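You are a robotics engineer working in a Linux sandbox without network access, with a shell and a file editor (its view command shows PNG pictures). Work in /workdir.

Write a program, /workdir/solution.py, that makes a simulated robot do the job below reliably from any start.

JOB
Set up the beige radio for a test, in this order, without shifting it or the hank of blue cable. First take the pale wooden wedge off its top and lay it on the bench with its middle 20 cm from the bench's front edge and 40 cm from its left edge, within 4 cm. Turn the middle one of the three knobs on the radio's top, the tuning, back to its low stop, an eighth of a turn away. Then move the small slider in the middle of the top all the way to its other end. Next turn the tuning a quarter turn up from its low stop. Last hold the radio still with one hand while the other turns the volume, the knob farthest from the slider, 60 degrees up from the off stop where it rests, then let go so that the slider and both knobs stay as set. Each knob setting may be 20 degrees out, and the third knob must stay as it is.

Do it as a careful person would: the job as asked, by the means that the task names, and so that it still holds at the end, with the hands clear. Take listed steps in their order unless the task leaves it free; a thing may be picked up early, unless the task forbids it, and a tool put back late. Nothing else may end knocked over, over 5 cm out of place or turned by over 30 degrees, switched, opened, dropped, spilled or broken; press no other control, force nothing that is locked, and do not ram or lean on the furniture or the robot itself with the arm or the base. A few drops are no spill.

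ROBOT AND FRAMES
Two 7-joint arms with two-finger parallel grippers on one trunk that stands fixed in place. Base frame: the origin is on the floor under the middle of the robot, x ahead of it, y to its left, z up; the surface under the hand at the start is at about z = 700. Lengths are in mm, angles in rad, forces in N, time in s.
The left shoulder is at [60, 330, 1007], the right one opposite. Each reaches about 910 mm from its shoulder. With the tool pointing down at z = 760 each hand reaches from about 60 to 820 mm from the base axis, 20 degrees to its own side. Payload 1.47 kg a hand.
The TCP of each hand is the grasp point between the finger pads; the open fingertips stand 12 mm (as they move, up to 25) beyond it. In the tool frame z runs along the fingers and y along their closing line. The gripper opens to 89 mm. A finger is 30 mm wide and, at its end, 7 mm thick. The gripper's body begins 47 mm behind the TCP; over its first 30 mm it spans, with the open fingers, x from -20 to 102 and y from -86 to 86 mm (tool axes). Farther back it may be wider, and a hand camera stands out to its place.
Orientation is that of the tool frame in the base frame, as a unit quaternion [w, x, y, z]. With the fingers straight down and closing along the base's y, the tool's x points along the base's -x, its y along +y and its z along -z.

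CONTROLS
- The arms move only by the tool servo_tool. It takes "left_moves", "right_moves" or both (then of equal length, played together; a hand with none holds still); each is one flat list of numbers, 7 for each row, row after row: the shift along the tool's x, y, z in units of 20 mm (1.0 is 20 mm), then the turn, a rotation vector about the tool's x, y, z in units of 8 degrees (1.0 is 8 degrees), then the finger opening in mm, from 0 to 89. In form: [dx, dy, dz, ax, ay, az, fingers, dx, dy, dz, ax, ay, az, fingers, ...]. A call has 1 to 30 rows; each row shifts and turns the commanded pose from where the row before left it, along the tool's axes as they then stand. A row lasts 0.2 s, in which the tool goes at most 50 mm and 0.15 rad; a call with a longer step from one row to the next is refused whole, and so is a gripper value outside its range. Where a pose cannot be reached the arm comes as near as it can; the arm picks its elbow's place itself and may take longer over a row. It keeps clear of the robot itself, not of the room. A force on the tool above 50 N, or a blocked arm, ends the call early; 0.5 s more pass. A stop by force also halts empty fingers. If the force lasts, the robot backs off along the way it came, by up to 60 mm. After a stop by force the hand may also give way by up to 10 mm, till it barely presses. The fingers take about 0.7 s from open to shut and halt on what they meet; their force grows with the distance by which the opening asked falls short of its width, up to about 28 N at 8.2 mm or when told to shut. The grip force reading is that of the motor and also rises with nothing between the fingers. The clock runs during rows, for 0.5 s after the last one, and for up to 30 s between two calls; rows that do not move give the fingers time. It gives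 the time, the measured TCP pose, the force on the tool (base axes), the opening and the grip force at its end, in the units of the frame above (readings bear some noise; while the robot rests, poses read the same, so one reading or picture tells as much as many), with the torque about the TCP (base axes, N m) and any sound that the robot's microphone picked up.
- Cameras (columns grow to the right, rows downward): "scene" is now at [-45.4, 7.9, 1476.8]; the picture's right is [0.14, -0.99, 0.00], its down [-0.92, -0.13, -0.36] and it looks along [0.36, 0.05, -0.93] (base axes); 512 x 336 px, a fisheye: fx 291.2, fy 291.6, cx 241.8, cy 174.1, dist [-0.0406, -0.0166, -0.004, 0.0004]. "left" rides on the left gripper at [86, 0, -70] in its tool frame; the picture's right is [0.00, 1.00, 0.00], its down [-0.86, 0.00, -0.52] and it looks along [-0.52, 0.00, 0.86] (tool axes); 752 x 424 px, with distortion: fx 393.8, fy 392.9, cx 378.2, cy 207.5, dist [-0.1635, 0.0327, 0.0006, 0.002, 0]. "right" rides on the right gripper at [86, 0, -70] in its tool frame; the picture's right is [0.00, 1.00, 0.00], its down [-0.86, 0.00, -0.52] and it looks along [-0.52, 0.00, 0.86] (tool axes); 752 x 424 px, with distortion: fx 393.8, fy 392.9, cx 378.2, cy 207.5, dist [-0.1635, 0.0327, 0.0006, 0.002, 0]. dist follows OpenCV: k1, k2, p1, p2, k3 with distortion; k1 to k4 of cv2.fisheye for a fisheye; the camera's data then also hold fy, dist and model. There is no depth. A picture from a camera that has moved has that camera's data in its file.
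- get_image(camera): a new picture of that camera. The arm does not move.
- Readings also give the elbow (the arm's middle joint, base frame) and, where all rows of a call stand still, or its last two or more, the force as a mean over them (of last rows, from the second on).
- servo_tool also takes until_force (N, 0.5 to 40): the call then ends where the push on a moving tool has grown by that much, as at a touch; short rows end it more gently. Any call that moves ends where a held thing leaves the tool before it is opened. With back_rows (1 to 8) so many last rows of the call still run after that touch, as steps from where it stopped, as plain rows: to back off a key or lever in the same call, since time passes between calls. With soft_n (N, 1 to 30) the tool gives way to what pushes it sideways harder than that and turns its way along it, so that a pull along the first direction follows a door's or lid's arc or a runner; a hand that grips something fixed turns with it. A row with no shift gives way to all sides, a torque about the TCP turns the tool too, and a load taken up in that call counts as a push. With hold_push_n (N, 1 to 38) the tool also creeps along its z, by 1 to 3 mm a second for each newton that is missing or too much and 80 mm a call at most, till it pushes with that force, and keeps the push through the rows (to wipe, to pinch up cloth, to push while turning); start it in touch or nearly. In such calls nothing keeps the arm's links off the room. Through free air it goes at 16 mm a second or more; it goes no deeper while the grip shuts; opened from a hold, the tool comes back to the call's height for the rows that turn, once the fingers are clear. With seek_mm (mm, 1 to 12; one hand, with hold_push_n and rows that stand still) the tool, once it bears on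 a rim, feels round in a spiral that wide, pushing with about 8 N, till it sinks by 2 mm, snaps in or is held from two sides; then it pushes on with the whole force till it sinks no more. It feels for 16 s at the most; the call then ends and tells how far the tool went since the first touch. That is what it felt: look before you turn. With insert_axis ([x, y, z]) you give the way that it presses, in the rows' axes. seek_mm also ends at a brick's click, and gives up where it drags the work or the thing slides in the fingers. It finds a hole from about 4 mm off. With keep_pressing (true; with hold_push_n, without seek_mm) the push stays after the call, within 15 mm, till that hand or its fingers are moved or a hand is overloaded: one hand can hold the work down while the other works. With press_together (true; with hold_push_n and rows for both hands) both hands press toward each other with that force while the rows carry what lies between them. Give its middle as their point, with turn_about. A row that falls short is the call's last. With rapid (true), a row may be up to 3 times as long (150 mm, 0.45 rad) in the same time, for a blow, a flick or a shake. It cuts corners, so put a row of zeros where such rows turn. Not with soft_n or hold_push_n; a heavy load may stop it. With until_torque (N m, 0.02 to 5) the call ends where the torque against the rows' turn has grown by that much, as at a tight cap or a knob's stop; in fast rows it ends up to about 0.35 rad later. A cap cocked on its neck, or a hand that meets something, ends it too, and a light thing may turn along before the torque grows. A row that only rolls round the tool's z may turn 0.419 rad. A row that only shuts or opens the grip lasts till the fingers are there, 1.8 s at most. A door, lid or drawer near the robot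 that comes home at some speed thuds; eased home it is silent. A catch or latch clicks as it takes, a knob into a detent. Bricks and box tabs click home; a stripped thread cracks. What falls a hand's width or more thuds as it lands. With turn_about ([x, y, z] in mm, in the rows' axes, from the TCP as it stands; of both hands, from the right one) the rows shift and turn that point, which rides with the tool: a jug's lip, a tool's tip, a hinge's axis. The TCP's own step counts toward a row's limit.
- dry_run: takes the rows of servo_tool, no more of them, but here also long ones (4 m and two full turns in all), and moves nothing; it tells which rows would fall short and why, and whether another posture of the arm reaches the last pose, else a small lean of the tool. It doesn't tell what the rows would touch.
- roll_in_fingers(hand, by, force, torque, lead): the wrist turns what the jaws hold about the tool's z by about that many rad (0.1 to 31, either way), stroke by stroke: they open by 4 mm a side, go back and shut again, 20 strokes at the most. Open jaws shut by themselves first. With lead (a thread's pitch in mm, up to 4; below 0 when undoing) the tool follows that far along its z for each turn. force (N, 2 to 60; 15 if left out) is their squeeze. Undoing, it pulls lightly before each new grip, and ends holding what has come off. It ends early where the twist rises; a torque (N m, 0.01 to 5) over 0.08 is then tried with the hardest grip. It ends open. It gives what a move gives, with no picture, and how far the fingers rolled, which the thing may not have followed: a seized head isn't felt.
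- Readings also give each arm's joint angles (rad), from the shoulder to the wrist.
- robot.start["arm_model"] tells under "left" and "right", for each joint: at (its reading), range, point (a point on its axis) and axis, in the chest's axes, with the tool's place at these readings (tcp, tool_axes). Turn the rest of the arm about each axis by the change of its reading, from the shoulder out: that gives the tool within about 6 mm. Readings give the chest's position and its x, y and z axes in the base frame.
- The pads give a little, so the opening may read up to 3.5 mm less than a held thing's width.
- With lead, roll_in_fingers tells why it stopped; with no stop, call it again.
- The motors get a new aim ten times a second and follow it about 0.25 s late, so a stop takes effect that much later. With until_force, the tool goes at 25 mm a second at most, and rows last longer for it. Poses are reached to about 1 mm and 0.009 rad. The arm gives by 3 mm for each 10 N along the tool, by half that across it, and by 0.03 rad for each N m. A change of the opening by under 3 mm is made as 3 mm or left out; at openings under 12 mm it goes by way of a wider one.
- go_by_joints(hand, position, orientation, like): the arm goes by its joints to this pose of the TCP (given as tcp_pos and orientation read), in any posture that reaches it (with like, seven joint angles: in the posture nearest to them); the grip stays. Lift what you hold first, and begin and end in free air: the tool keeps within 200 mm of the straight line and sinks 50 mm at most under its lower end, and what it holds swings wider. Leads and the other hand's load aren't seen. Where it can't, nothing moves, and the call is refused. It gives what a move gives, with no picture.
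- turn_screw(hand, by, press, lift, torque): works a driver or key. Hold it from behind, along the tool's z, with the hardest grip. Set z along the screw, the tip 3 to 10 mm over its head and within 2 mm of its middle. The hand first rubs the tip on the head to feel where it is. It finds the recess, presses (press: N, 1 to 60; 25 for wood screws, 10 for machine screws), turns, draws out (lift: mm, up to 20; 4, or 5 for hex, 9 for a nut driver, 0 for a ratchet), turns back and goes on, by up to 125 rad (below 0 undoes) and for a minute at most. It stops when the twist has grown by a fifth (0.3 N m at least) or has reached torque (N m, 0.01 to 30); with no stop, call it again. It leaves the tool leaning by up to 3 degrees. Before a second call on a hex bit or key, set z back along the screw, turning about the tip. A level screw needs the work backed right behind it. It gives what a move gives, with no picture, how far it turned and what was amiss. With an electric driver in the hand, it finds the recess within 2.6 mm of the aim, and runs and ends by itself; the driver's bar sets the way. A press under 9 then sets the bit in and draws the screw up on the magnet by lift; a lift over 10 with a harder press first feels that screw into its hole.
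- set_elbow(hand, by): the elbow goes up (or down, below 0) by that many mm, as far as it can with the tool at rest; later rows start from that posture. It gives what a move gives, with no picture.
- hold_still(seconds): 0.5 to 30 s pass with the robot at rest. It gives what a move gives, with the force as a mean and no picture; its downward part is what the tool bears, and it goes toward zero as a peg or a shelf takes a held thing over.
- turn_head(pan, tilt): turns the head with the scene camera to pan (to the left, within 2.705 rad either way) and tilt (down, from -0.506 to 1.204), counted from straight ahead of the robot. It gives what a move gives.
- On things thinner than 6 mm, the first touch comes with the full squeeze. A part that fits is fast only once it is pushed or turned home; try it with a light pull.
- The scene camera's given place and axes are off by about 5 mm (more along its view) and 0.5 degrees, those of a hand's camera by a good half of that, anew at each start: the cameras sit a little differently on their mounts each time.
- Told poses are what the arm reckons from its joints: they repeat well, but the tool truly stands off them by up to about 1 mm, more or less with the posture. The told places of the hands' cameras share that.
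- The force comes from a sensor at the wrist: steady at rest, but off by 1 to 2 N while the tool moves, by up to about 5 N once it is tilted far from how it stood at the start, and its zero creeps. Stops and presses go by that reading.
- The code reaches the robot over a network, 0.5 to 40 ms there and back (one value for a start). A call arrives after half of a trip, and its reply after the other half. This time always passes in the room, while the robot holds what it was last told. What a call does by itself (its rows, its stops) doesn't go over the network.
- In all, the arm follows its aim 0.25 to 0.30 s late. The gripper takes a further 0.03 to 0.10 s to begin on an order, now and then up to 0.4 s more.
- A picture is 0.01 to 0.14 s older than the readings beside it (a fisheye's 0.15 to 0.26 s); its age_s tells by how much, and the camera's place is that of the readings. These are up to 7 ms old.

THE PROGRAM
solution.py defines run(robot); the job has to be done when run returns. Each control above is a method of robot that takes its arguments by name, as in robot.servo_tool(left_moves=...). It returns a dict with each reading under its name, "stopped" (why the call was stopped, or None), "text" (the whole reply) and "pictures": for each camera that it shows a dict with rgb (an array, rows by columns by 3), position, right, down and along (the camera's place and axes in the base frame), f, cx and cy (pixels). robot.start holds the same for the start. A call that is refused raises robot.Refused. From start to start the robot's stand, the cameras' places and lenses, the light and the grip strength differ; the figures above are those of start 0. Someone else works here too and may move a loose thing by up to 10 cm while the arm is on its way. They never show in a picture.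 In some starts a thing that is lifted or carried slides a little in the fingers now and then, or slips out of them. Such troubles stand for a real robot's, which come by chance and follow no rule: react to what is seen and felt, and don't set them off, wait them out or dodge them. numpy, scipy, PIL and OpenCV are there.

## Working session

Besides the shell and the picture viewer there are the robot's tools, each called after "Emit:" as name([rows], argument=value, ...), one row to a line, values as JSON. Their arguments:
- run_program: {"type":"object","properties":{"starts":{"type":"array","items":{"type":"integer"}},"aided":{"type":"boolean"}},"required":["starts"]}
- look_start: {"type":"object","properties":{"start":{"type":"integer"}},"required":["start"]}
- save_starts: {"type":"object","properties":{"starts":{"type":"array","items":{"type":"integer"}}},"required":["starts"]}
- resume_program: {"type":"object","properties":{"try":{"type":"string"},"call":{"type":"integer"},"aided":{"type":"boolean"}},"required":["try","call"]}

Start 0 reads:
clock: 0.0
left_tcp_pos: [400.7, 230.8, 1092.1]
left_orientation: [0.0, 0.0, 1.0, 0.0]
left_force: [0.0, 0.0, 0.0]
left_wrist_torque: [0.0, 0.0, 0.0]
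left_finger_gap: 88.8
left_finger_force: 0.1
left_joint angles: [1.358, -0.646, -0.749, 2.061, -0.422, 1.583, -2.429]
left_elbow: [63.9, 479.8, 1264.0]
right_tcp_pos: [368.2, -133.7, 1133.6]
right_orientation: [0.0, 0.0, 1.0, 0.0]
right_force: [0.0, 0.0, 0.0]
right_wrist_torque: [0.0, 0.0, 0.0]
right_finger_gap: 88.8
right_finger_force: 0.1
right_joint angles: [1.045, -0.386, -0.363, 1.915, -0.134, 1.59, -2.438]
right_elbow: [43.9, -395.9, 1297.1]
chest position: [0.1, 0.0, 1007.0]
chest axes: [[1.0, 0.0, 0.0], [0.0, 1.0, 0.0], [0.0, 0.0, 1.0]]
head pan, tilt: [0.14, 1.201]
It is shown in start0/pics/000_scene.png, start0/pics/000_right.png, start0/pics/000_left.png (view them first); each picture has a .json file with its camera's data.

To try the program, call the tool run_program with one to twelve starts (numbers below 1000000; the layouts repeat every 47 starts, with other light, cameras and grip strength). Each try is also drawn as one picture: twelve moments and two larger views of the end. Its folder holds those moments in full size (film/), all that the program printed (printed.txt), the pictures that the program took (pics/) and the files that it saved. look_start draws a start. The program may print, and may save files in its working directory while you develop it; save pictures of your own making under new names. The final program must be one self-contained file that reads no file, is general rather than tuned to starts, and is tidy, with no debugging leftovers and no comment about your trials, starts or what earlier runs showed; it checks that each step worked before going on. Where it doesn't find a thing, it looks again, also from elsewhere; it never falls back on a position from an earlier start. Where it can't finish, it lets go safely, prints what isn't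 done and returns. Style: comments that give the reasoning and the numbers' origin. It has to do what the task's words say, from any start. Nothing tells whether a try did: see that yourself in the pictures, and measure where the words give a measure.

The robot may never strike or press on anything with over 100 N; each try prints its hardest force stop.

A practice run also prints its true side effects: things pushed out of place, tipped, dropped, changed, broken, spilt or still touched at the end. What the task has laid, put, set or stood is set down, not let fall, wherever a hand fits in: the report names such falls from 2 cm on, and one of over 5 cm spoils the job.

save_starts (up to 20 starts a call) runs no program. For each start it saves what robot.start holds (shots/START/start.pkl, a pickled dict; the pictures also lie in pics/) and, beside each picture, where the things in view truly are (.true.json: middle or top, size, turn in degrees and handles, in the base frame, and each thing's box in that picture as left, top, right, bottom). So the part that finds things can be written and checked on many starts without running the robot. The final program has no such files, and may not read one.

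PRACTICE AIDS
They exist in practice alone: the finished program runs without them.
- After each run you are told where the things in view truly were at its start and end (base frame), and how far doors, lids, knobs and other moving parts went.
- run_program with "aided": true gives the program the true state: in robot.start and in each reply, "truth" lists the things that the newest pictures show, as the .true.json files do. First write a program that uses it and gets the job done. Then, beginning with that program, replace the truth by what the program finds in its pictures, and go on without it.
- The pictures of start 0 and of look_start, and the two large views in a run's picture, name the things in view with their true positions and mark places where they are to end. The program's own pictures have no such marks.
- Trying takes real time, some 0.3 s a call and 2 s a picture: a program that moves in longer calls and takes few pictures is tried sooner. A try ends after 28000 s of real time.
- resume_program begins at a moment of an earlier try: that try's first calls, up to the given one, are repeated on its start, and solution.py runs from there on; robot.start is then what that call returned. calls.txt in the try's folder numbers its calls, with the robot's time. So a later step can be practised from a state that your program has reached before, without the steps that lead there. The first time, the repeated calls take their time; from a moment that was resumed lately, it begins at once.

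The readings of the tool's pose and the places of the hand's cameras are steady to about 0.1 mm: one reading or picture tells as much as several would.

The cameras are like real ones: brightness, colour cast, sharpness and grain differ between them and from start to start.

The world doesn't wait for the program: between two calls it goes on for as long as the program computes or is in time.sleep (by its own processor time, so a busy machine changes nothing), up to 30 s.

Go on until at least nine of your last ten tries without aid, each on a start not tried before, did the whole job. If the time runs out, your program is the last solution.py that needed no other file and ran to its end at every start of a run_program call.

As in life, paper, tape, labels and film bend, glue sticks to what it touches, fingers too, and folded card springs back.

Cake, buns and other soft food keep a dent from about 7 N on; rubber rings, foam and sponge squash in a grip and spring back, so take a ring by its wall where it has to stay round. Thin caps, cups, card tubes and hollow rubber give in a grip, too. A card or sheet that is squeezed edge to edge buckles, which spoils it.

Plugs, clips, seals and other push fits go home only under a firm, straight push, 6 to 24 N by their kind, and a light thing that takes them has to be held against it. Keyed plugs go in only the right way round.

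```bash
cd /workdir; ls -laR . | head -50; cat start0/pics/*.json
```

```text
.:
total 16
drwxr-xr-x  4 agent agent 4096 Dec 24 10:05 .
drwxr-xr-x 22 root  root  4096 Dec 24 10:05 ..
drwxr-xr-x  2 agent agent 4096 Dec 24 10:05 pics
drwxr-xr-x  3 agent agent 4096 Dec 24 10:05 start0

./pics:
total 8
drwxr-xr-x 2 agent agent 4096 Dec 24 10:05 .
drwxr-xr-x 4 agent agent 4096 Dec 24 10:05 ..

./start0:
total 12
drwxr-xr-x 3 agent agent 4096 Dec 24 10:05 .
drwxr-xr-x 4 agent agent 4096 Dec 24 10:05 ..
drwxr-xr-x 2 agent agent 4096 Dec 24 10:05 pics

./start0/pics:
total 1036
drwxr-xr-x 2 agent agent   4096 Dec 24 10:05 .
drwxr-xr-x 3 agent agent   4096 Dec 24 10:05 ..
-rw-r--r-- 1 agent agent    270 Jan  1  1970 000_left.json
-rw-r--r-- 1 agent agent 390241 Jan  1  1970 000_left.png
-rw-r--r-- 1 agent agent    271 Jan  1  1970 000_right.json
-rw-r--r-- 1 agent agent 436756 Jan  1  1970 000_right.png
-rw-r--r-- 1 agent agent    269 Jan  1  1970 000_scene.json
-rw-r--r-- 1 agent agent 207740 Jan  1  1970 000_scene.png
{"position": [315.1, 231.1, 1162.2], "right": [-0.0015, 1.0, 0.0008], "down": [0.8561, 0.0009, 0.5169], "along": [0.5169, 0.0015, -0.8561], "f": 393.8, "cx": 378.2, "cy": 207.5, "fy": 392.9, "dist": [-0.1635, 0.0327, 0.0006, 0.002, 0], "model": "radial", "age_s": 0.019}{"position": [282.1, -133.7, 1203.7], "right": [-0.0015, 1.0, 0.0001], "down": [0.8565, 0.0012, 0.5162], "along": [0.5162, 0.0009, -0.8565], "f": 393.8, "cx": 378.2, "cy": 207.5, "fy": 392.9, "dist": [-0.1635, 0.0327, 0.0006, 0.002, 0], "model": "radial", "age_s": 0.046}{"position": [-45.4, 7.9, 1476.8], "right": [0.1386, -0.9903, 0.0], "down": [-0.923, -0.1292, -0.3624], "along": [0.3589, 0.0502, -0.932], "f": 291.2, "cx": 241.8, "cy": 174.1, "fy": 291.6, "dist": [-0.0406, -0.0166, -0.004, 0.0004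], "model": "fisheye", "age_s": 0.231}
```

View /workdir/start0/pics/000_scene.png

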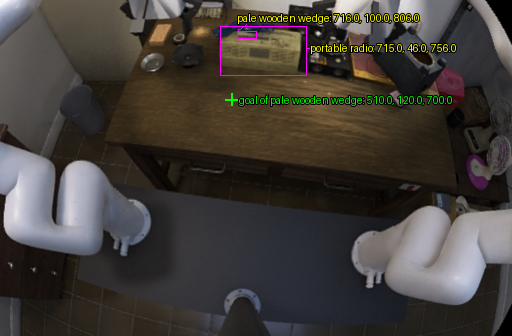

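View /workdir/start0/pics/000_right.png

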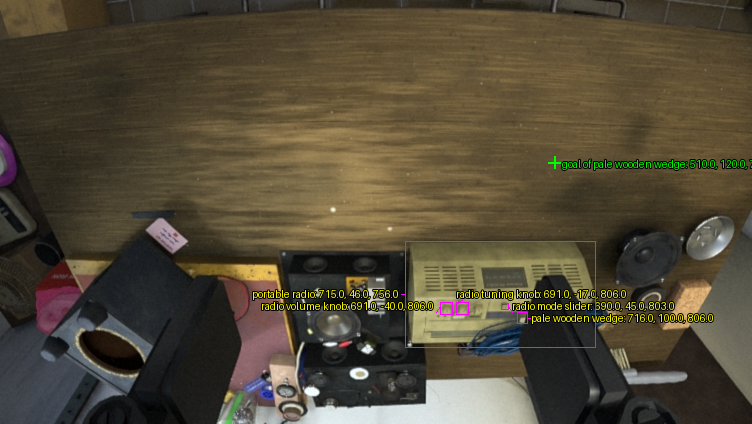

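View /workdir/start0/pics/000_left.png

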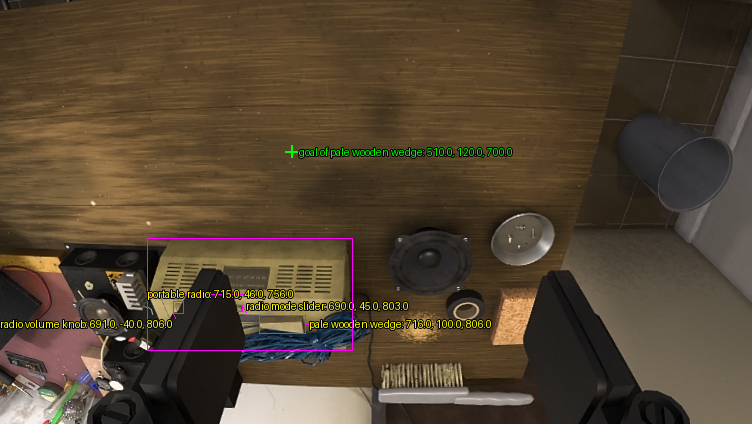

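Emit:
save_starts(starts=[0,1,2,3,4,5,6,7,8,9,10,11,12,13,14,15,16,17,18,19])

```text
shots/0: start.pkl, pics/000_scene.true.json, pics/000_right.true.json, pics/000_left.true.json
shots/1: start.pkl, pics/000_scene.true.json, pics/000_right.true.json, pics/000_left.true.json
shots/2: start.pkl, pics/000_scene.true.json, pics/000_right.true.json, pics/000_left.true.json
shots/3: start.pkl, pics/000_scene.true.json, pics/000_right.true.json, pics/000_left.true.json
shots/4: start.pkl, pics/000_scene.true.json, pics/000_right.true.json, pics/000_left.true.json
shots/5: start.pkl, pics/000_scene.true.json, pics/000_right.true.json, pics/000_left.true.json
shots/6: start.pkl, pics/000_scene.true.json, pics/000_right.true.json, pics/000_left.true.json
shots/7: start.pkl, pics/000_scene.true.json, pics/000_right.true.json, pics/000_left.true.json
shots/8: start.pkl, pics/000_scene.true.json, pics/000_right.true.json, pics/000_left.true.json
shots/9: start.pkl, pics/000_scene.true.json, pics/000_right.true.json, pics/000_left.true.json
shots/10: start.pkl, pics/000_scene.true.json, pics/000_right.true.json, pics/000_left.true.json
shots/11: start.pkl, pics/000_scene.true.json, pics/000_right.true.json, pics/000_left.true.json
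shots/12: start.pkl, pics/000_scene.true.json, pics/000_right.true.json, pics/000_left.true.json
shots/13: start.pkl, pics/000_scene.true.json, pics/000_right.true.json, pics/000_left.true.json
shots/14: start.pkl, pics/000_scene.true.json, pics/000_right.true.json, pics/000_left.true.json
shots/15: start.pkl, pics/000_scene.true.json, pics/000_right.true.json, pics/000_left.true.json
shots/16: start.pkl, pics/000_scene.true.json, pics/000_right.true.json, pics/000_left.true.json
shots/17: start.pkl, pics/000_scene.true.json, pics/000_right.true.json, pics/000_left.true.json
shots/18: start.pkl, pics/000_scene.true.json, pics/000_right.true.json, pics/000_left.true.json
shots/19: start.pkl, pics/000_scene.true.json, pics/000_right.true.json, pics/000_left.true.json
```

```bash
cd /workdir; nproc; free -g; python3 -c "import cv2, numpy, scipy, PIL; print(cv2.__version__, numpy.__version__, scipy.__version__, PIL.__version__)"; python3 --version; pip list 2>/dev/null
```

```text
2
               total        used        free      shared  buff/cache   available
Mem:               3           0           3           0           0           3
Swap:              0           0           0
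4.12.0 2.3.5 1.16.1 12.3.0
Python 3.13.15
```

```bash
cd /workdir; ls -la shots/0 shots/0/pics; for f in shots/0/pics/*.true.json; do echo $f; cat $f; echo; done; python3 -c "
import pickle
d=pickle.load(open('shots/0/start.pkl','rb'))
for k,v in d.items():
    if k=='pictures':
        for c,p in v.items(): print(c,{a:(b if a!='rgb' else b.shape) for a,b in p.items()})
    else: print(k,repr(v))
"
```

```text
shots/0:
total 2392
drwxr-xr-x  3 agent agent    4096 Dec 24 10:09 .
drwxr-xr-x 22 agent agent    4096 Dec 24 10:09 ..
drwxr-xr-x  2 agent agent    4096 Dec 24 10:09 pics
-rw-r--r--  1 agent agent 2434242 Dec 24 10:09 start.pkl

shots/0/pics:
total 1084
drwxr-xr-x 2 agent agent   4096 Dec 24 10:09 .
drwxr-xr-x 3 agent agent   4096 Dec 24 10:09 ..
-rw-r--r-- 1 agent agent    270 Jan  1  1970 000_left.json
-rw-r--r-- 1 agent agent 403561 Jan  1  1970 000_left.png
-rw-r--r-- 1 agent agent   1113 Jan  1  1970 000_left.true.json
-rw-r--r-- 1 agent agent    271 Jan  1  1970 000_right.json
-rw-r--r-- 1 agent agent 457851 Jan  1  1970 000_right.png
-rw-r--r-- 1 agent agent   1142 Jan  1  1970 000_right.true.json
-rw-r--r-- 1 agent agent    269 Jan  1  1970 000_scene.json
-rw-r--r-- 1 agent agent 212964 Jan  1  1970 000_scene.png
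-rw-r--r-- 1 agent agent   1051 Jan  1  1970 000_scene.true.json
shots/0/pics/000_left.true.json
{"time_s": 0.0, "things": [{"name": "pale wooden wedge", "centre": [716.0, 100.0, 806.0], "size": [58.0, 23.0, 12.0], "yaw": -90.0, "tilt": 0, "foot_top_z": [800.0, 812.0], "box": [259, 315, 305, 333]}, {"name": "repair bench top", "top": [665.0, -102.0, 700.0], "size": [1240.0, 710.0], "yaw": -90.0}, {"name": "radio tuning knob", "centre": [691.0, -17.0, 806.0], "handles": [[691.0, -17.0, 808.0]], "moves": "turns", "axis": [0.0, 0.0, -1.0], "pivot": [691.0, -17.0, 800.0], "now": 45.0, "shut_open": [0.0, 270.0]}, {"name": "radio mode slider", "centre": [690.0, 45.0, 803.0], "moves": "slides", "axis": [0.0, -1.0, 0.0], "now": 0.0, "shut_open": [0.0, 12.0], "box": [237, 305, 242, 311]}, {"name": "portable radio", "centre": [715.0, 46.0, 756.0], "size": [277.0, 131.0, 113.0], "yaw": -90.0, "tilt": 0, "foot_top_z": [700.0, 813.0], "box": [147, 238, 352, 350]}, {"name": "radio volume knob", "centre": [691.0, -40.0, 806.0], "handles": [[691.0, -40.0, 808.0]], "moves": "turns", "axis": [0.0, 0.0, -1.0], "pivot": [691.0, -40.0, 800.0], "now": 0.0, "shut_open": [0.0, 270.0], "box": [173, 301, 183, 313]}]}
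shots/0/pics/000_right.true.json
{"time_s": 0.0, "things": [{"name": "pale wooden wedge", "centre": [716.0, 100.0, 806.0], "size": [58.0, 23.0, 12.0], "yaw": -90.0, "tilt": 0, "foot_top_z": [800.0, 812.0], "box": [517, 312, 527, 323]}, {"name": "repair bench top", "top": [665.0, -102.0, 700.0], "size": [1240.0, 710.0], "yaw": -90.0}, {"name": "radio tuning knob", "centre": [691.0, -17.0, 806.0], "handles": [[691.0, -17.0, 808.0]], "moves": "turns", "axis": [0.0, 0.0, -1.0], "pivot": [691.0, -17.0, 800.0], "now": 45.0, "shut_open": [0.0, 270.0], "box": [456, 302, 468, 314]}, {"name": "radio mode slider", "centre": [690.0, 45.0, 803.0], "moves": "slides", "axis": [0.0, -1.0, 0.0], "now": 0.0, "shut_open": [0.0, 12.0], "box": [501, 303, 508, 309]}, {"name": "portable radio", "centre": [715.0, 46.0, 756.0], "size": [277.0, 131.0, 113.0], "yaw": -90.0, "tilt": 0, "foot_top_z": [700.0, 813.0], "box": [405, 241, 595, 347]}, {"name": "radio volume knob", "centre": [691.0, -40.0, 806.0], "handles": [[691.0, -40.0, 808.0]], "moves": "turns", "axis": [0.0, 0.0, -1.0], "pivot": [691.0, -40.0, 800.0], "now": 0.0, "shut_open": [0.0, 270.0], "box": [440, 302, 452, 314]}]}
shots/0/pics/000_scene.true.json
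{"time_s": 0.0, "things": [{"name": "pale wooden wedge", "centre": [716.0, 100.0, 806.0], "size": [58.0, 23.0, 12.0], "yaw": -90.0, "tilt": 0, "foot_top_z": [800.0, 812.0], "box": [237, 31, 256, 38]}, {"name": "repair bench top", "top": [665.0, -102.0, 700.0], "size": [1240.0, 710.0], "yaw": -90.0}, {"name": "radio tuning knob", "centre": [691.0, -17.0, 806.0], "handles": [[691.0, -17.0, 808.0]], "moves": "turns", "axis": [0.0, 0.0, -1.0], "pivot": [691.0, -17.0, 800.0], "now": 45.0, "shut_open": [0.0, 270.0]}, {"name": "radio mode slider", "centre": [690.0, 45.0, 803.0], "moves": "slides", "axis": [0.0, -1.0, 0.0], "now": 0.0, "shut_open": [0.0, 12.0]}, {"name": "portable radio", "centre": [715.0, 46.0, 756.0], "size": [277.0, 131.0, 113.0], "yaw": -90.0, "tilt": 0, "foot_top_z": [700.0, 813.0], "box": [220, 26, 306, 75]}, {"name": "radio volume knob", "centre": [691.0, -40.0, 806.0], "handles": [[691.0, -40.0, 808.0]], "moves": "turns", "axis": [0.0, 0.0, -1.0], "pivot": [691.0, -40.0, 800.0], "now": 0.0, "shut_open": [0.0, 270.0]}]}
stopped None
text 'clock: 0.0\nleft_tcp_pos: [400.7, 230.8, 1092.1]\nleft_orientation: [0.0, 0.0, 1.0, 0.0]\nleft_force: [0.0, 0.0, 0.0]\nleft_wrist_torque: [0.0, 0.0, 0.0]\nleft_finger_gap: 88.8\nleft_finger_force: 0.1\nleft_joint angles: [1.358, -0.646, -0.749, 2.061, -0.422, 1.583, -2.429]\nleft_elbow: [63.9, 479.8, 1264.0]\nright_tcp_pos: [368.2, -133.7, 1133.6]\nright_orientation: [0.0, 0.0, 1.0, 0.0]\nright_force: [0.0, 0.0, 0.0]\nright_wrist_torque: [0.0, 0.0, 0.0]\nright_finger_gap: 88.8\nright_finger_force: 0.1\nright_joint angles: [1.045, -0.386, -0.363, 1.915, -0.134, 1.59, -2.438]\nright_elbow: [43.9, -395.9, 1297.1]\nchest position: [0.1, 0.0, 1007.0]\nchest axes: [[1.0, 0.0, 0.0], [0.0, 1.0, 0.0], [0.0, 0.0, 1.0]]\nhead pan,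 tilt: [0.14, 1.201]'
clock 0.0
left_tcp_pos [400.7, 230.8, 1092.1]
left_orientation [0.0, 0.0, 1.0, 0.0]
left_force [0.0, 0.0, 0.0]
left_wrist_torque [0.0, 0.0, 0.0]
left_finger_gap 88.8
left_finger_force 0.1
left_joint angles [1.358, -0.646, -0.749, 2.061, -0.422, 1.583, -2.429]
left_elbow [63.9, 479.8, 1264.0]
right_tcp_pos [368.2, -133.7, 1133.6]
right_orientation [0.0, 0.0, 1.0, 0.0]
right_force [0.0, 0.0, 0.0]
right_wrist_torque [0.0, 0.0, 0.0]
right_finger_gap 88.8
right_finger_force 0.1
right_joint angles [1.045, -0.386, -0.363, 1.915, -0.134, 1.59, -2.438]
right_elbow [43.9, -395.9, 1297.1]
chest position [0.1, 0.0, 1007.0]
chest axes [[1.0, 0.0, 0.0], [0.0, 1.0, 0.0], [0.0, 0.0, 1.0]]
head pan, tilt [0.14, 1.201]
scene {'position': array([ -45.4,    7.9, 1476.8]), 'right': array([ 0.1386, -0.9903,  0.    ]), 'down': array([-0.923 , -0.1292, -0.3624]), 'along': array([ 0.3589,  0.0502, -0.932 ]), 'f': 291.2, 'cx': 241.8, 'cy': 174.1, 'fy': 291.6, 'dist': array([-0.0406, -0.0166, -0.004 ,  0.0004]), 'model': 'fisheye', 'age_s': 0.231, 'rgb': (336, 512, 3)}
right {'position': array([ 282.1, -133.7, 1203.7]), 'right': array([-1.5e-03,  1.0e+00,  1.0e-04]), 'down': array([0.8565, 0.0012, 0.5162]), 'along': array([ 0.5162,  0.0009, -0.8565]), 'f': 393.8, 'cx': 378.2, 'cy': 207.5, 'fy': 392.9, 'dist': array([-0.1635,  0.0327,  0.0006,  0.002 ,  0.    ]), 'model': 'radial', 'age_s': 0.046, 'rgb': (424, 752, 3)}
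left {'position': array([ 315.1,  231.1, 1162.2]), 'right': array([-1.5e-03,  1.0e+00,  8.0e-04]), 'down': array([0.8561, 0.0009, 0.5169]), 'along': array([ 0.5169,  0.0015, -0.8561]), 'f': 393.8, 'cx': 378.2, 'cy': 207.5, 'fy': 392.9, 'dist': array([-0.1635,  0.0327,  0.0006,  0.002 ,  0.    ]), 'model': 'radial', 'age_s': 0.019, 'rgb': (424, 752, 3)}
arm_model {'left': {'at': [1.35734, -0.64525, -0.74944, 2.06106, -0.42237, 1.58301, -2.4288], 'range': [[-3.05433, 3.05433], [-2.02458, 2.05949], [-3.05433, 3.05433], [-0.05236, 3.15905], [-3.05433, 3.05433], [-1.65806, 3.10669], [-3.05433, 3.05433]], 'point': [[60.0, 330.0, 0.0], [60.0, 330.0, 0.0], [22.7, 502.2, 234.1], [64.1, 479.8, 257.2], [343.4, 280.5, 332.1], [343.4, 280.5, 332.1], [400.9, 230.8, 235.1]], 'axis': [[0.0, 0.0, -1.0], [0.9773, 0.2118, 0.0], [0.1274, -0.5877, -0.799], [0.6002, 0.687, -0.4097], [-0.7567, 0.6537, -0.0122], [0.6537, 0.7567, 0.0003], [-0.0002, -0.0002, 1.0]], 'slides': [False, False, False, False, False, False, False], 'tcp': [400.9, 230.8, 85.3], 'tool_axes': [[-1.0, -0.0002, -0.0002], [-0.0002, 1.0, 0.0002], [0.0002, 0.0002, -1.0]]}, 'right': {'at': [1.04545, -0.38624, -0.3639, 1.91463, -0.13439, 1.59069, -2.43805], 'range': [[-3.05433, 3.05433], [-2.02458, 2.05949], [-3.05433, 3.05433], [-0.05236, 3.15905], [-3.05433, 3.05433], [-1.65806, 3.10669], [-3.05433, 3.05433]], 'point': [[60.0, -330.0, 0.0], [60.0, -330.0, 0.0], [4.7, -425.5, 271.4], [43.6, -395.5, 289.9], [310.3, -182.8, 373.2], [310.3, -182.8, 373.2], [368.2, -133.7, 276.2]], 'axis': [[0.0, 0.0, 1.0], [-0.8652, 0.5015, 0.0], [-0.1889, -0.3259, 0.9263], [-0.6432, 0.7539, 0.134], [0.7623, 0.647, 0.0191], [-0.6471, 0.7624, 0.0001], [-0.0006, -0.0005, -1.0]], 'slides': [False, False, False, False, False, False, False], 'tcp': [368.1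, -133.7, 126.4], 'tool_axes': [[-1.0, -0.0002, 0.0007], [-0.0002, 1.0, -0.0005], [-0.0006, -0.0005, -1.0]]}}
```

Emit:
save_starts(starts=[20,21,22,23,24,25,26,27,28,29,30,31,32,33,34,35,36,37,38,39])

```text
shots/20: start.pkl, pics/000_scene.true.json, pics/000_right.true.json, pics/000_left.true.json
shots/21: start.pkl, pics/000_scene.true.json, pics/000_right.true.json, pics/000_left.true.json
shots/22: start.pkl, pics/000_scene.true.json, pics/000_right.true.json, pics/000_left.true.json
shots/23: start.pkl, pics/000_scene.true.json, pics/000_right.true.json, pics/000_left.true.json
shots/24: start.pkl, pics/000_scene.true.json, pics/000_right.true.json, pics/000_left.true.json
shots/25: start.pkl, pics/000_scene.true.json, pics/000_right.true.json, pics/000_left.true.json
shots/26: start.pkl, pics/000_scene.true.json, pics/000_right.true.json, pics/000_left.true.json
shots/27: start.pkl, pics/000_scene.true.json, pics/000_right.true.json, pics/000_left.true.json
shots/28: start.pkl, pics/000_scene.true.json, pics/000_right.true.json, pics/000_left.true.json
shots/29: start.pkl, pics/000_scene.true.json, pics/000_right.true.json, pics/000_left.true.json
shots/30: start.pkl, pics/000_scene.true.json, pics/000_right.true.json, pics/000_left.true.json
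shots/31: start.pkl, pics/000_scene.true.json, pics/000_right.true.json, pics/000_left.true.json
shots/32: start.pkl, pics/000_scene.true.json, pics/000_right.true.json, pics/000_left.true.json
shots/33: start.pkl, pics/000_scene.true.json, pics/000_right.true.json, pics/000_left.true.json
shots/34: start.pkl, pics/000_scene.true.json, pics/000_right.true.json, pics/000_left.true.json
shots/35: start.pkl, pics/000_scene.true.json, pics/000_right.true.json, pics/000_left.true.json
shots/36: start.pkl, pics/000_scene.true.json, pics/000_right.true.json, pics/000_left.true.json
shots/37: start.pkl, pics/000_scene.true.json, pics/000_right.true.json, pics/000_left.true.json
shots/38: start.pkl, pics/000_scene.true.json, pics/000_right.true.json, pics/000_left.true.json
shots/39: start.pkl, pics/000_scene.true.json, pics/000_right.true.json, pics/000_left.true.json
```

```bash
cd /workdir; cat > tab.py <<'EOF'
import json,pickle,glob,numpy as np
def truth(s):
    T={}
    for c in ('scene','left','right'):
        for t in json.load(open(f'shots/{s}/pics/000_{c}.true.json'))['things']:
            T.setdefault(t['name'],t)
    return T
if __name__=='__main__':
  for s in range(40):
    T=truth(s); d=pickle.load(open(f'shots/{s}/start.pkl','rb'))
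    g=lambda n,k:T.get(n,{}).get(k)
    print(s,'bench',g('repair bench top','top'),g('repair bench top','size'),g('repair bench top','yaw'),'radio',g('portable radio','centre'),g('portable radio','size'),g('portable radio','yaw'))
    print('    wedge',g('pale wooden wedge','centre'),g('pale wooden wedge','size'),g('pale wooden wedge','yaw'),'tun',g('radio tuning knob','centre'),g('radio tuning knob','now'),'vol',g('radio volume knob','centre'),'sl',g('radio mode slider','centre'),g('radio mode slider','axis'),g('radio mode slider','now'), [n for n in T if n not in ('pale wooden wedge','repair bench top','radio tuning knob','radio mode slider','portable radio','radio volume knob')])
EOF
python3 tab.py
```

```text
0 bench [665.0, -102.0, 700.0] [1240.0, 710.0] -90.0 radio [715.0, 46.0, 756.0] [277.0, 131.0, 113.0] -90.0
    wedge [716.0, 100.0, 806.0] [58.0, 23.0, 12.0] -90.0 tun [691.0, -17.0, 806.0] 45.0 vol [691.0, -40.0, 806.0] sl [690.0, 45.0, 803.0] [0.0, -1.0, 0.0] 0.0 []
1 bench [715.0, -202.0, 700.0] [1240.0, 710.0] -90.0 radio [765.0, -54.0, 756.0] [277.0, 131.0, 113.0] -90.0
    wedge [766.0, 0.0, 806.0] [58.0, 23.0, 12.0] -90.0 tun [741.0, -117.0, 806.0] 45.0 vol [741.0, -140.0, 806.0] sl [740.0, -55.0, 803.0] [0.0, -1.0, 0.0] 0.0 []
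2 bench [665.0, -152.0, 700.0] [1240.0, 710.0] -90.0 radio [715.0, -5.0, 756.0] [277.0, 131.0, 113.0] -90.0
    wedge [716.0, 50.0, 806.0] [58.0, 23.0, 12.0] -90.0 tun [691.0, -67.0, 806.0] 45.0 vol [691.0, -90.0, 806.0] sl [690.0, -5.0, 803.0] [0.0, -1.0, 0.0] 0.0 []
3 bench [765.0, -152.0, 700.0] [1240.0, 710.0] -90.0 radio [815.0, -4.0, 756.0] [277.0, 131.0, 113.0] -90.0
    wedge [816.0, 50.0, 806.0] [58.0, 23.0, 12.0] -90.0 tun [791.0, -67.0, 806.0] 45.0 vol [791.0, -90.0, 806.0] sl [790.0, -5.0, 803.0] [0.0, -1.0, 0.0] 0.0 []
4 bench [715.0, -152.0, 700.0] [1240.0, 710.0] -90.0 radio [765.0, -5.0, 756.0] [277.0, 131.0, 113.0] -90.0
    wedge [766.0, 50.0, 806.0] [58.0, 23.0, 12.0] -90.0 tun [741.0, -67.0, 806.0] 45.0 vol [741.0, -90.0, 806.0] sl [740.0, -5.0, 803.0] [0.0, -1.0, 0.0] 0.0 ['radio tone knob']
5 bench [665.0, -102.0, 700.0] [1240.0, 710.0] -90.0 radio [715.0, 45.0, 756.0] [277.0, 131.0, 113.0] -90.0
    wedge [716.0, 100.0, 806.0] [58.0, 23.0, 12.0] -90.0 tun [691.0, -17.0, 806.0] 45.0 vol [691.0, -40.0, 806.0] sl [690.0, 45.0, 803.0] [0.0, -1.0, 0.0] 0.0 ['new four-inch woofer']
6 bench [715.0, -202.0, 700.0] [1240.0, 710.0] -90.0 radio [765.0, -55.0, 756.0] [277.0, 131.0, 113.0] -90.0
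    wedge [766.0, 0.0, 806.0] [58.0, 23.0, 12.0] -90.0 tun [741.0, -117.0, 806.0] 45.0 vol [741.0, -140.0, 806.0] sl [740.0, -55.0, 803.0] [0.0, -1.0, 0.0] 0.0 []
7 bench [665.0, -152.0, 700.0] [1240.0, 710.0] -90.0 radio [715.0, -5.0, 756.0] [277.0, 131.0, 113.0] -90.0
    wedge [716.0, 50.0, 806.0] [58.0, 23.0, 12.0] -90.0 tun [691.0, -67.0, 806.0] 45.0 vol [691.0, -90.0, 806.0] sl [690.0, -5.0, 803.0] [0.0, -1.0, 0.0] 0.0 ['radio tone knob', 'amplifier board', 'terminal tag', 'three-inch woofer']
8 bench [765.0, -152.0, 700.0] [1240.0, 710.0] -90.0 radio [815.0, -5.0, 756.0] [277.0, 131.0, 113.0] -90.0
    wedge [816.0, 50.0, 806.0] [58.0, 23.0, 12.0] -90.0 tun [791.0, -67.0, 806.0] 45.0 vol [791.0, -90.0, 806.0] sl [790.0, -5.0, 803.0] [0.0, -1.0, 0.0] 0.0 []
9 bench [715.0, -152.0, 700.0] [1240.0, 710.0] -90.0 radio [765.0, -5.0, 756.0] [277.0, 131.0, 113.0] -90.0
    wedge [766.0, 50.0, 806.0] [58.0, 23.0, 12.0] -90.0 tun [741.0, -67.0, 806.0] 45.0 vol [741.0, -90.0, 806.0] sl [740.0, -5.0, 803.0] [0.0, -1.0, 0.0] 0.0 []
10 bench [665.0, -102.0, 700.0] [1240.0, 710.0] -90.0 radio [715.0, 45.0, 756.0] [277.0, 131.0, 113.0] -90.0
    wedge [716.0, 100.0, 806.0] [58.0, 23.0, 12.0] -90.0 tun [691.0, -17.0, 806.0] 45.0 vol [691.0, -40.0, 806.0] sl [690.0, 45.0, 803.0] [0.0, -1.0, 0.0] 0.0 []
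11 bench [715.0, -202.0, 700.0] [1240.0, 710.0] -90.0 radio [765.0, -55.0, 756.0] [277.0, 131.0, 113.0] -90.0
    wedge [766.0, 0.0, 806.0] [58.0, 23.0, 12.0] -90.0 tun [741.0, -117.0, 806.0] 45.0 vol [741.0, -140.0, 806.0] sl [740.0, -55.0, 803.0] [0.0, -1.0, 0.0] 0.0 []
12 bench [665.0, -152.0, 700.0] [1240.0, 710.0] -90.0 radio [715.0, -4.0, 756.0] [277.0, 131.0, 113.0] -90.0
    wedge [716.0, 50.0, 806.0] [58.0, 23.0, 12.0] -90.0 tun [691.0, -67.0, 806.0] 45.0 vol [691.0, -90.0, 806.0] sl [690.0, -5.0, 803.0] [0.0, -1.0, 0.0] 0.0 ['radio tone knob']
13 bench [765.0, -152.0, 700.0] [1240.0, 710.0] -90.0 radio [815.0, -5.0, 756.0] [277.0, 131.0, 113.0] -90.0
    wedge [816.0, 50.0, 806.0] [58.0, 23.0, 12.0] -90.0 tun [791.0, -67.0, 806.0] 45.0 vol [791.0, -90.0, 806.0] sl [790.0, -5.0, 803.0] [0.0, -1.0, 0.0] 0.0 []
14 bench [715.0, -152.0, 700.0] [1240.0, 710.0] -90.0 radio [765.0, -4.0, 756.0] [277.0, 131.0, 113.0] -90.0
    wedge [766.0, 50.0, 806.0] [58.0, 23.0, 12.0] -90.0 tun [741.0, -67.0, 806.0] 45.0 vol [741.0, -90.0, 806.0] sl [740.0, -5.0, 803.0] [0.0, -1.0, 0.0] 0.0 []
15 bench [665.0, -102.0, 700.0] [1240.0, 710.0] -90.0 radio [715.0, 45.0, 756.0] [277.0, 131.0, 113.0] -90.0
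    wedge [716.0, 100.0, 806.0] [58.0, 23.0, 12.0] -90.0 tun [691.0, -17.0, 806.0] 45.0 vol [691.0, -40.0, 806.0] sl [690.0, 45.0, 803.0] [0.0, -1.0, 0.0] 0.0 []
16 bench [715.0, -202.0, 700.0] [1240.0, 710.0] -90.0 radio [765.0, -55.0, 756.0] [277.0, 131.0, 113.0] -90.0
    wedge [766.0, 0.0, 806.0] [58.0, 23.0, 12.0] -90.0 tun [741.0, -117.0, 806.0] 45.0 vol [741.0, -140.0, 806.0] sl [740.0, -55.0, 803.0] [0.0, -1.0, 0.0] 0.0 ['radio tone knob']
17 bench [665.0, -152.0, 700.0] [1240.0, 710.0] -90.0 radio [715.0, -5.0, 756.0] [277.0, 131.0, 113.0] -90.0
    wedge [716.0, 50.0, 806.0] [58.0, 23.0, 12.0] -90.0 tun [691.0, -67.0, 806.0] 45.0 vol [691.0, -90.0, 806.0] sl [690.0, -5.0, 803.0] [0.0, -1.0, 0.0] 0.0 ['radio tone knob', 'amplifier board']
18 bench [765.0, -152.0, 700.0] [1240.0, 710.0] -90.0 radio [815.0, -5.0, 756.0] [277.0, 131.0, 113.0] -90.0
    wedge [816.0, 50.0, 806.0] [58.0, 23.0, 12.0] -90.0 tun [791.0, -67.0, 806.0] 45.0 vol [791.0, -90.0, 806.0] sl [790.0, -5.0, 803.0] [0.0, -1.0, 0.0] 0.0 []
19 bench [715.0, -152.0, 700.0] [1240.0, 710.0] -90.0 radio [765.0, -5.0, 756.0] [277.0, 131.0, 113.0] -90.0
    wedge [766.0, 50.0, 806.0] [58.0, 23.0, 12.0] -90.0 tun [741.0, -67.0, 806.0] 45.0 vol [741.0, -90.0, 806.0] sl [740.0, -5.0, 803.0] [0.0, -1.0, 0.0] 0.0 []
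20 bench [665.0, -102.0, 700.0] [1240.0, 710.0] -90.0 radio [715.0, 45.0, 756.0] [277.0, 131.0, 113.0] -90.0
    wedge [716.0, 100.0, 806.0] [58.0, 23.0, 12.0] -90.0 tun [691.0, -17.0, 806.0] 45.0 vol [691.0, -40.0, 806.0] sl [690.0, 45.0, 803.0] [0.0, -1.0, 0.0] 0.0 ['radio tone knob']
21 bench [715.0, -202.0, 700.0] [1240.0, 710.0] -90.0 radio [765.0, -54.0, 756.0] [277.0, 131.0, 113.0] -90.0
    wedge [766.0, 0.0, 806.0] [58.0, 23.0, 12.0] -90.0 tun [741.0, -117.0, 806.0] 45.0 vol [741.0, -140.0, 806.0] sl [740.0, -55.0, 803.0] [0.0, -1.0, 0.0] 0.0 []
22 bench [665.0, -152.0, 700.0] [1240.0, 710.0] -90.0 radio [715.0, -5.0, 756.0] [277.0, 131.0, 113.0] -90.0
    wedge [716.0, 50.0, 806.0] [58.0, 23.0, 12.0] -90.0 tun [691.0, -67.0, 806.0] 45.0 vol [691.0, -90.0, 806.0] sl [690.0, -5.0, 803.0] [0.0, -1.0, 0.0] 0.0 ['new four-inch woofer']
23 bench [765.0, -152.0, 700.0] [1240.0, 710.0] -90.0 radio [815.0, -5.0, 756.0] [277.0, 131.0, 113.0] -90.0
    wedge [816.0, 50.0, 806.0] [58.0, 23.0, 12.0] -90.0 tun [791.0, -67.0, 806.0] 45.0 vol [791.0, -90.0, 806.0] sl [790.0, -5.0, 803.0] [0.0, -1.0, 0.0] 0.0 []
24 bench [715.0, -152.0, 700.0] [1240.0, 710.0] -90.0 radio [765.0, -5.0, 756.0] [277.0, 131.0, 113.0] -90.0
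    wedge [766.0, 50.0, 806.0] [58.0, 23.0, 12.0] -90.0 tun [741.0, -67.0, 806.0] 45.0 vol [741.0, -90.0, 806.0] sl [740.0, -5.0, 803.0] [0.0, -1.0, 0.0] 0.0 []
25 bench [665.0, -102.0, 700.0] [1240.0, 710.0] -90.0 radio [715.0, 46.0, 756.0] [277.0, 131.0, 113.0] -90.0
    wedge [716.0, 100.0, 806.0] [58.0, 23.0, 12.0] -90.0 tun [691.0, -17.0, 806.0] 45.0 vol [691.0, -40.0, 806.0] sl [690.0, 45.0, 803.0] [0.0, -1.0, 0.0] 0.0 []
26 bench [715.0, -202.0, 700.0] [1240.0, 710.0] -90.0 radio [765.0, -54.0, 756.0] [277.0, 131.0, 113.0] -90.0
    wedge [766.0, 0.0, 806.0] [58.0, 23.0, 12.0] -90.0 tun [741.0, -117.0, 806.0] 45.0 vol [741.0, -140.0, 806.0] sl [740.0, -55.0, 803.0] [0.0, -1.0, 0.0] 0.0 ['new four-inch woofer']
27 bench [665.0, -152.0, 700.0] [1240.0, 710.0] -90.0 radio [715.0, -4.0, 756.0] [277.0, 131.0, 113.0] -90.0
    wedge [716.0, 50.0, 806.0] [58.0, 23.0, 12.0] -90.0 tun [691.0, -67.0, 806.0] 45.0 vol [691.0, -90.0, 806.0] sl [690.0, -5.0, 803.0] [0.0, -1.0, 0.0] 0.0 []
28 bench [765.0, -152.0, 700.0] [1240.0, 710.0] -90.0 radio [815.0, -5.0, 756.0] [277.0, 131.0, 113.0] -90.0
    wedge [816.0, 50.0, 806.0] [58.0, 23.0, 12.0] -90.0 tun [791.0, -67.0, 806.0] 45.0 vol [791.0, -90.0, 806.0] sl [790.0, -5.0, 803.0] [0.0, -1.0, 0.0] 0.0 []
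29 bench [715.0, -152.0, 700.0] [1240.0, 710.0] -90.0 radio [765.0, -5.0, 756.0] [277.0, 131.0, 113.0] -90.0
    wedge [766.0, 50.0, 806.0] [58.0, 23.0, 12.0] -90.0 tun [741.0, -67.0, 806.0] 45.0 vol [741.0, -90.0, 806.0] sl [740.0, -5.0, 803.0] [0.0, -1.0, 0.0] 0.0 []
30 bench [665.0, -152.0, 700.0] [1240.0, 710.0] -90.0 radio [715.0, -5.0, 756.0] [277.0, 131.0, 113.0] -90.0
    wedge [716.0, 50.0, 806.0] [58.0, 23.0, 12.0] -90.0 tun [691.0, -67.0, 806.0] 45.0 vol [691.0, -90.0, 806.0] sl [690.0, -5.0, 803.0] [0.0, -1.0, 0.0] 0.0 []
31 bench [765.0, -152.0, 700.0] [1240.0, 710.0] -90.0 radio [815.0, -5.0, 756.0] [277.0, 131.0, 113.0] -90.0
    wedge [816.0, 50.0, 806.0] [58.0, 23.0, 12.0] -90.0 tun [791.0, -67.0, 806.0] 45.0 vol [791.0, -90.0, 806.0] sl None None None []
32 bench [715.0, -152.0, 700.0] [1240.0, 710.0] -90.0 radio [765.0, -5.0, 756.0] [277.0, 131.0, 113.0] -90.0
    wedge [766.0, 50.0, 806.0] [58.0, 23.0, 12.0] -90.0 tun [741.0, -67.0, 806.0] 45.0 vol [741.0, -90.0, 806.0] sl [740.0, -5.0, 803.0] [0.0, -1.0, 0.0] 0.0 []
33 bench [765.0, -152.0, 700.0] [1240.0, 710.0] -90.0 radio [815.0, -5.0, 756.0] [277.0, 131.0, 113.0] -90.0
    wedge [816.0, 50.0, 806.0] [58.0, 23.0, 12.0] -90.0 tun [791.0, -67.0, 806.0] 45.0 vol [791.0, -90.0, 806.0] sl [790.0, -5.0, 803.0] [0.0, -1.0, 0.0] 0.0 []
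34 bench [715.0, -152.0, 700.0] [1240.0, 710.0] -90.0 radio [765.0, -5.0, 756.0] [277.0, 131.0, 113.0] -90.0
    wedge [766.0, 50.0, 806.0] [58.0, 23.0, 12.0] -90.0 tun [741.0, -67.0, 806.0] 45.0 vol [741.0, -90.0, 806.0] sl None None None []
35 bench [765.0, -152.0, 700.0] [1240.0, 710.0] -90.0 radio [815.0, -4.0, 756.0] [277.0, 131.0, 113.0] -90.0
    wedge [816.0, 50.0, 806.0] [58.0, 23.0, 12.0] -90.0 tun [791.0, -67.0, 806.0] 45.0 vol [791.0, -90.0, 806.0] sl [790.0, -5.0, 803.0] [0.0, -1.0, 0.0] 0.0 []
36 bench [715.0, -152.0, 700.0] [1240.0, 710.0] -90.0 radio [765.0, -4.0, 756.0] [277.0, 131.0, 113.0] -90.0
    wedge [766.0, 50.0, 806.0] [58.0, 23.0, 12.0] -90.0 tun [741.0, -67.0, 806.0] 45.0 vol [741.0, -90.0, 806.0] sl [740.0, -5.0, 803.0] [0.0, -1.0, 0.0] 0.0 []
37 bench [765.0, -152.0, 700.0] [1240.0, 710.0] -90.0 radio [815.0, -5.0, 756.0] [277.0, 131.0, 113.0] -90.0
    wedge [816.0, 50.0, 806.0] [58.0, 23.0, 12.0] -90.0 tun [791.0, -67.0, 806.0] 45.0 vol [791.0, -90.0, 806.0] sl None None None []
38 bench [715.0, -152.0, 700.0] [1240.0, 710.0] -90.0 radio [765.0, -4.0, 756.0] [277.0, 131.0, 113.0] -90.0
    wedge [766.0, 50.0, 806.0] [58.0, 23.0, 12.0] -90.0 tun [741.0, -67.0, 806.0] 45.0 vol [741.0, -90.0, 806.0] sl [740.0, -5.0, 803.0] [0.0, -1.0, 0.0] 0.0 []
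39 bench [765.0, -152.0, 700.0] [1240.0, 710.0] -90.0 radio [815.0, -5.0, 756.0] [277.0, 131.0, 113.0] -90.0
    wedge [816.0, 50.0, 806.0] [58.0, 23.0, 12.0] -90.0 tun [791.0, -67.0, 806.0] 45.0 vol [791.0, -90.0, 806.0] sl None None None []
```

```bash
cd /workdir; mkdir -p v; cat > mont.py <<'EOF'
import sys,cv2,numpy as np
def mont(files,cols,out,scale=1.0):
    ims=[cv2.imread(f) for f in files]
    ims=[cv2.resize(i,None,fx=scale,fy=scale,interpolation=cv2.INTER_AREA if scale<1 else cv2.INTER_CUBIC) for i in ims]
    h=max(i.shape[0] for i in ims); w=max(i.shape[1] for i in ims)
    rows=(len(ims)+cols-1)//cols
    M=np.zeros((rows*h,cols*w,3),np.uint8)
    for k,i in enumerate(ims):
        M[k//cols*h:k//cols*h+i.shape[0],k%cols*w:k%cols*w+i.shape[1]]=i
    cv2.imwrite(out,M)
if __name__=='__main__':
    mont(sys.argv[4:],int(sys.argv[1]),sys.argv[3],float(sys.argv[2]))
EOF
python3 mont.py 3 1 v/a.png shots/{1,2,3,4,5,6,7,8,9}/pics/000_scene.png; python3 mont.py 2 1 v/b.png shots/{1,4,7}/pics/000_{left,right}.png
```

```text
(no output)
```

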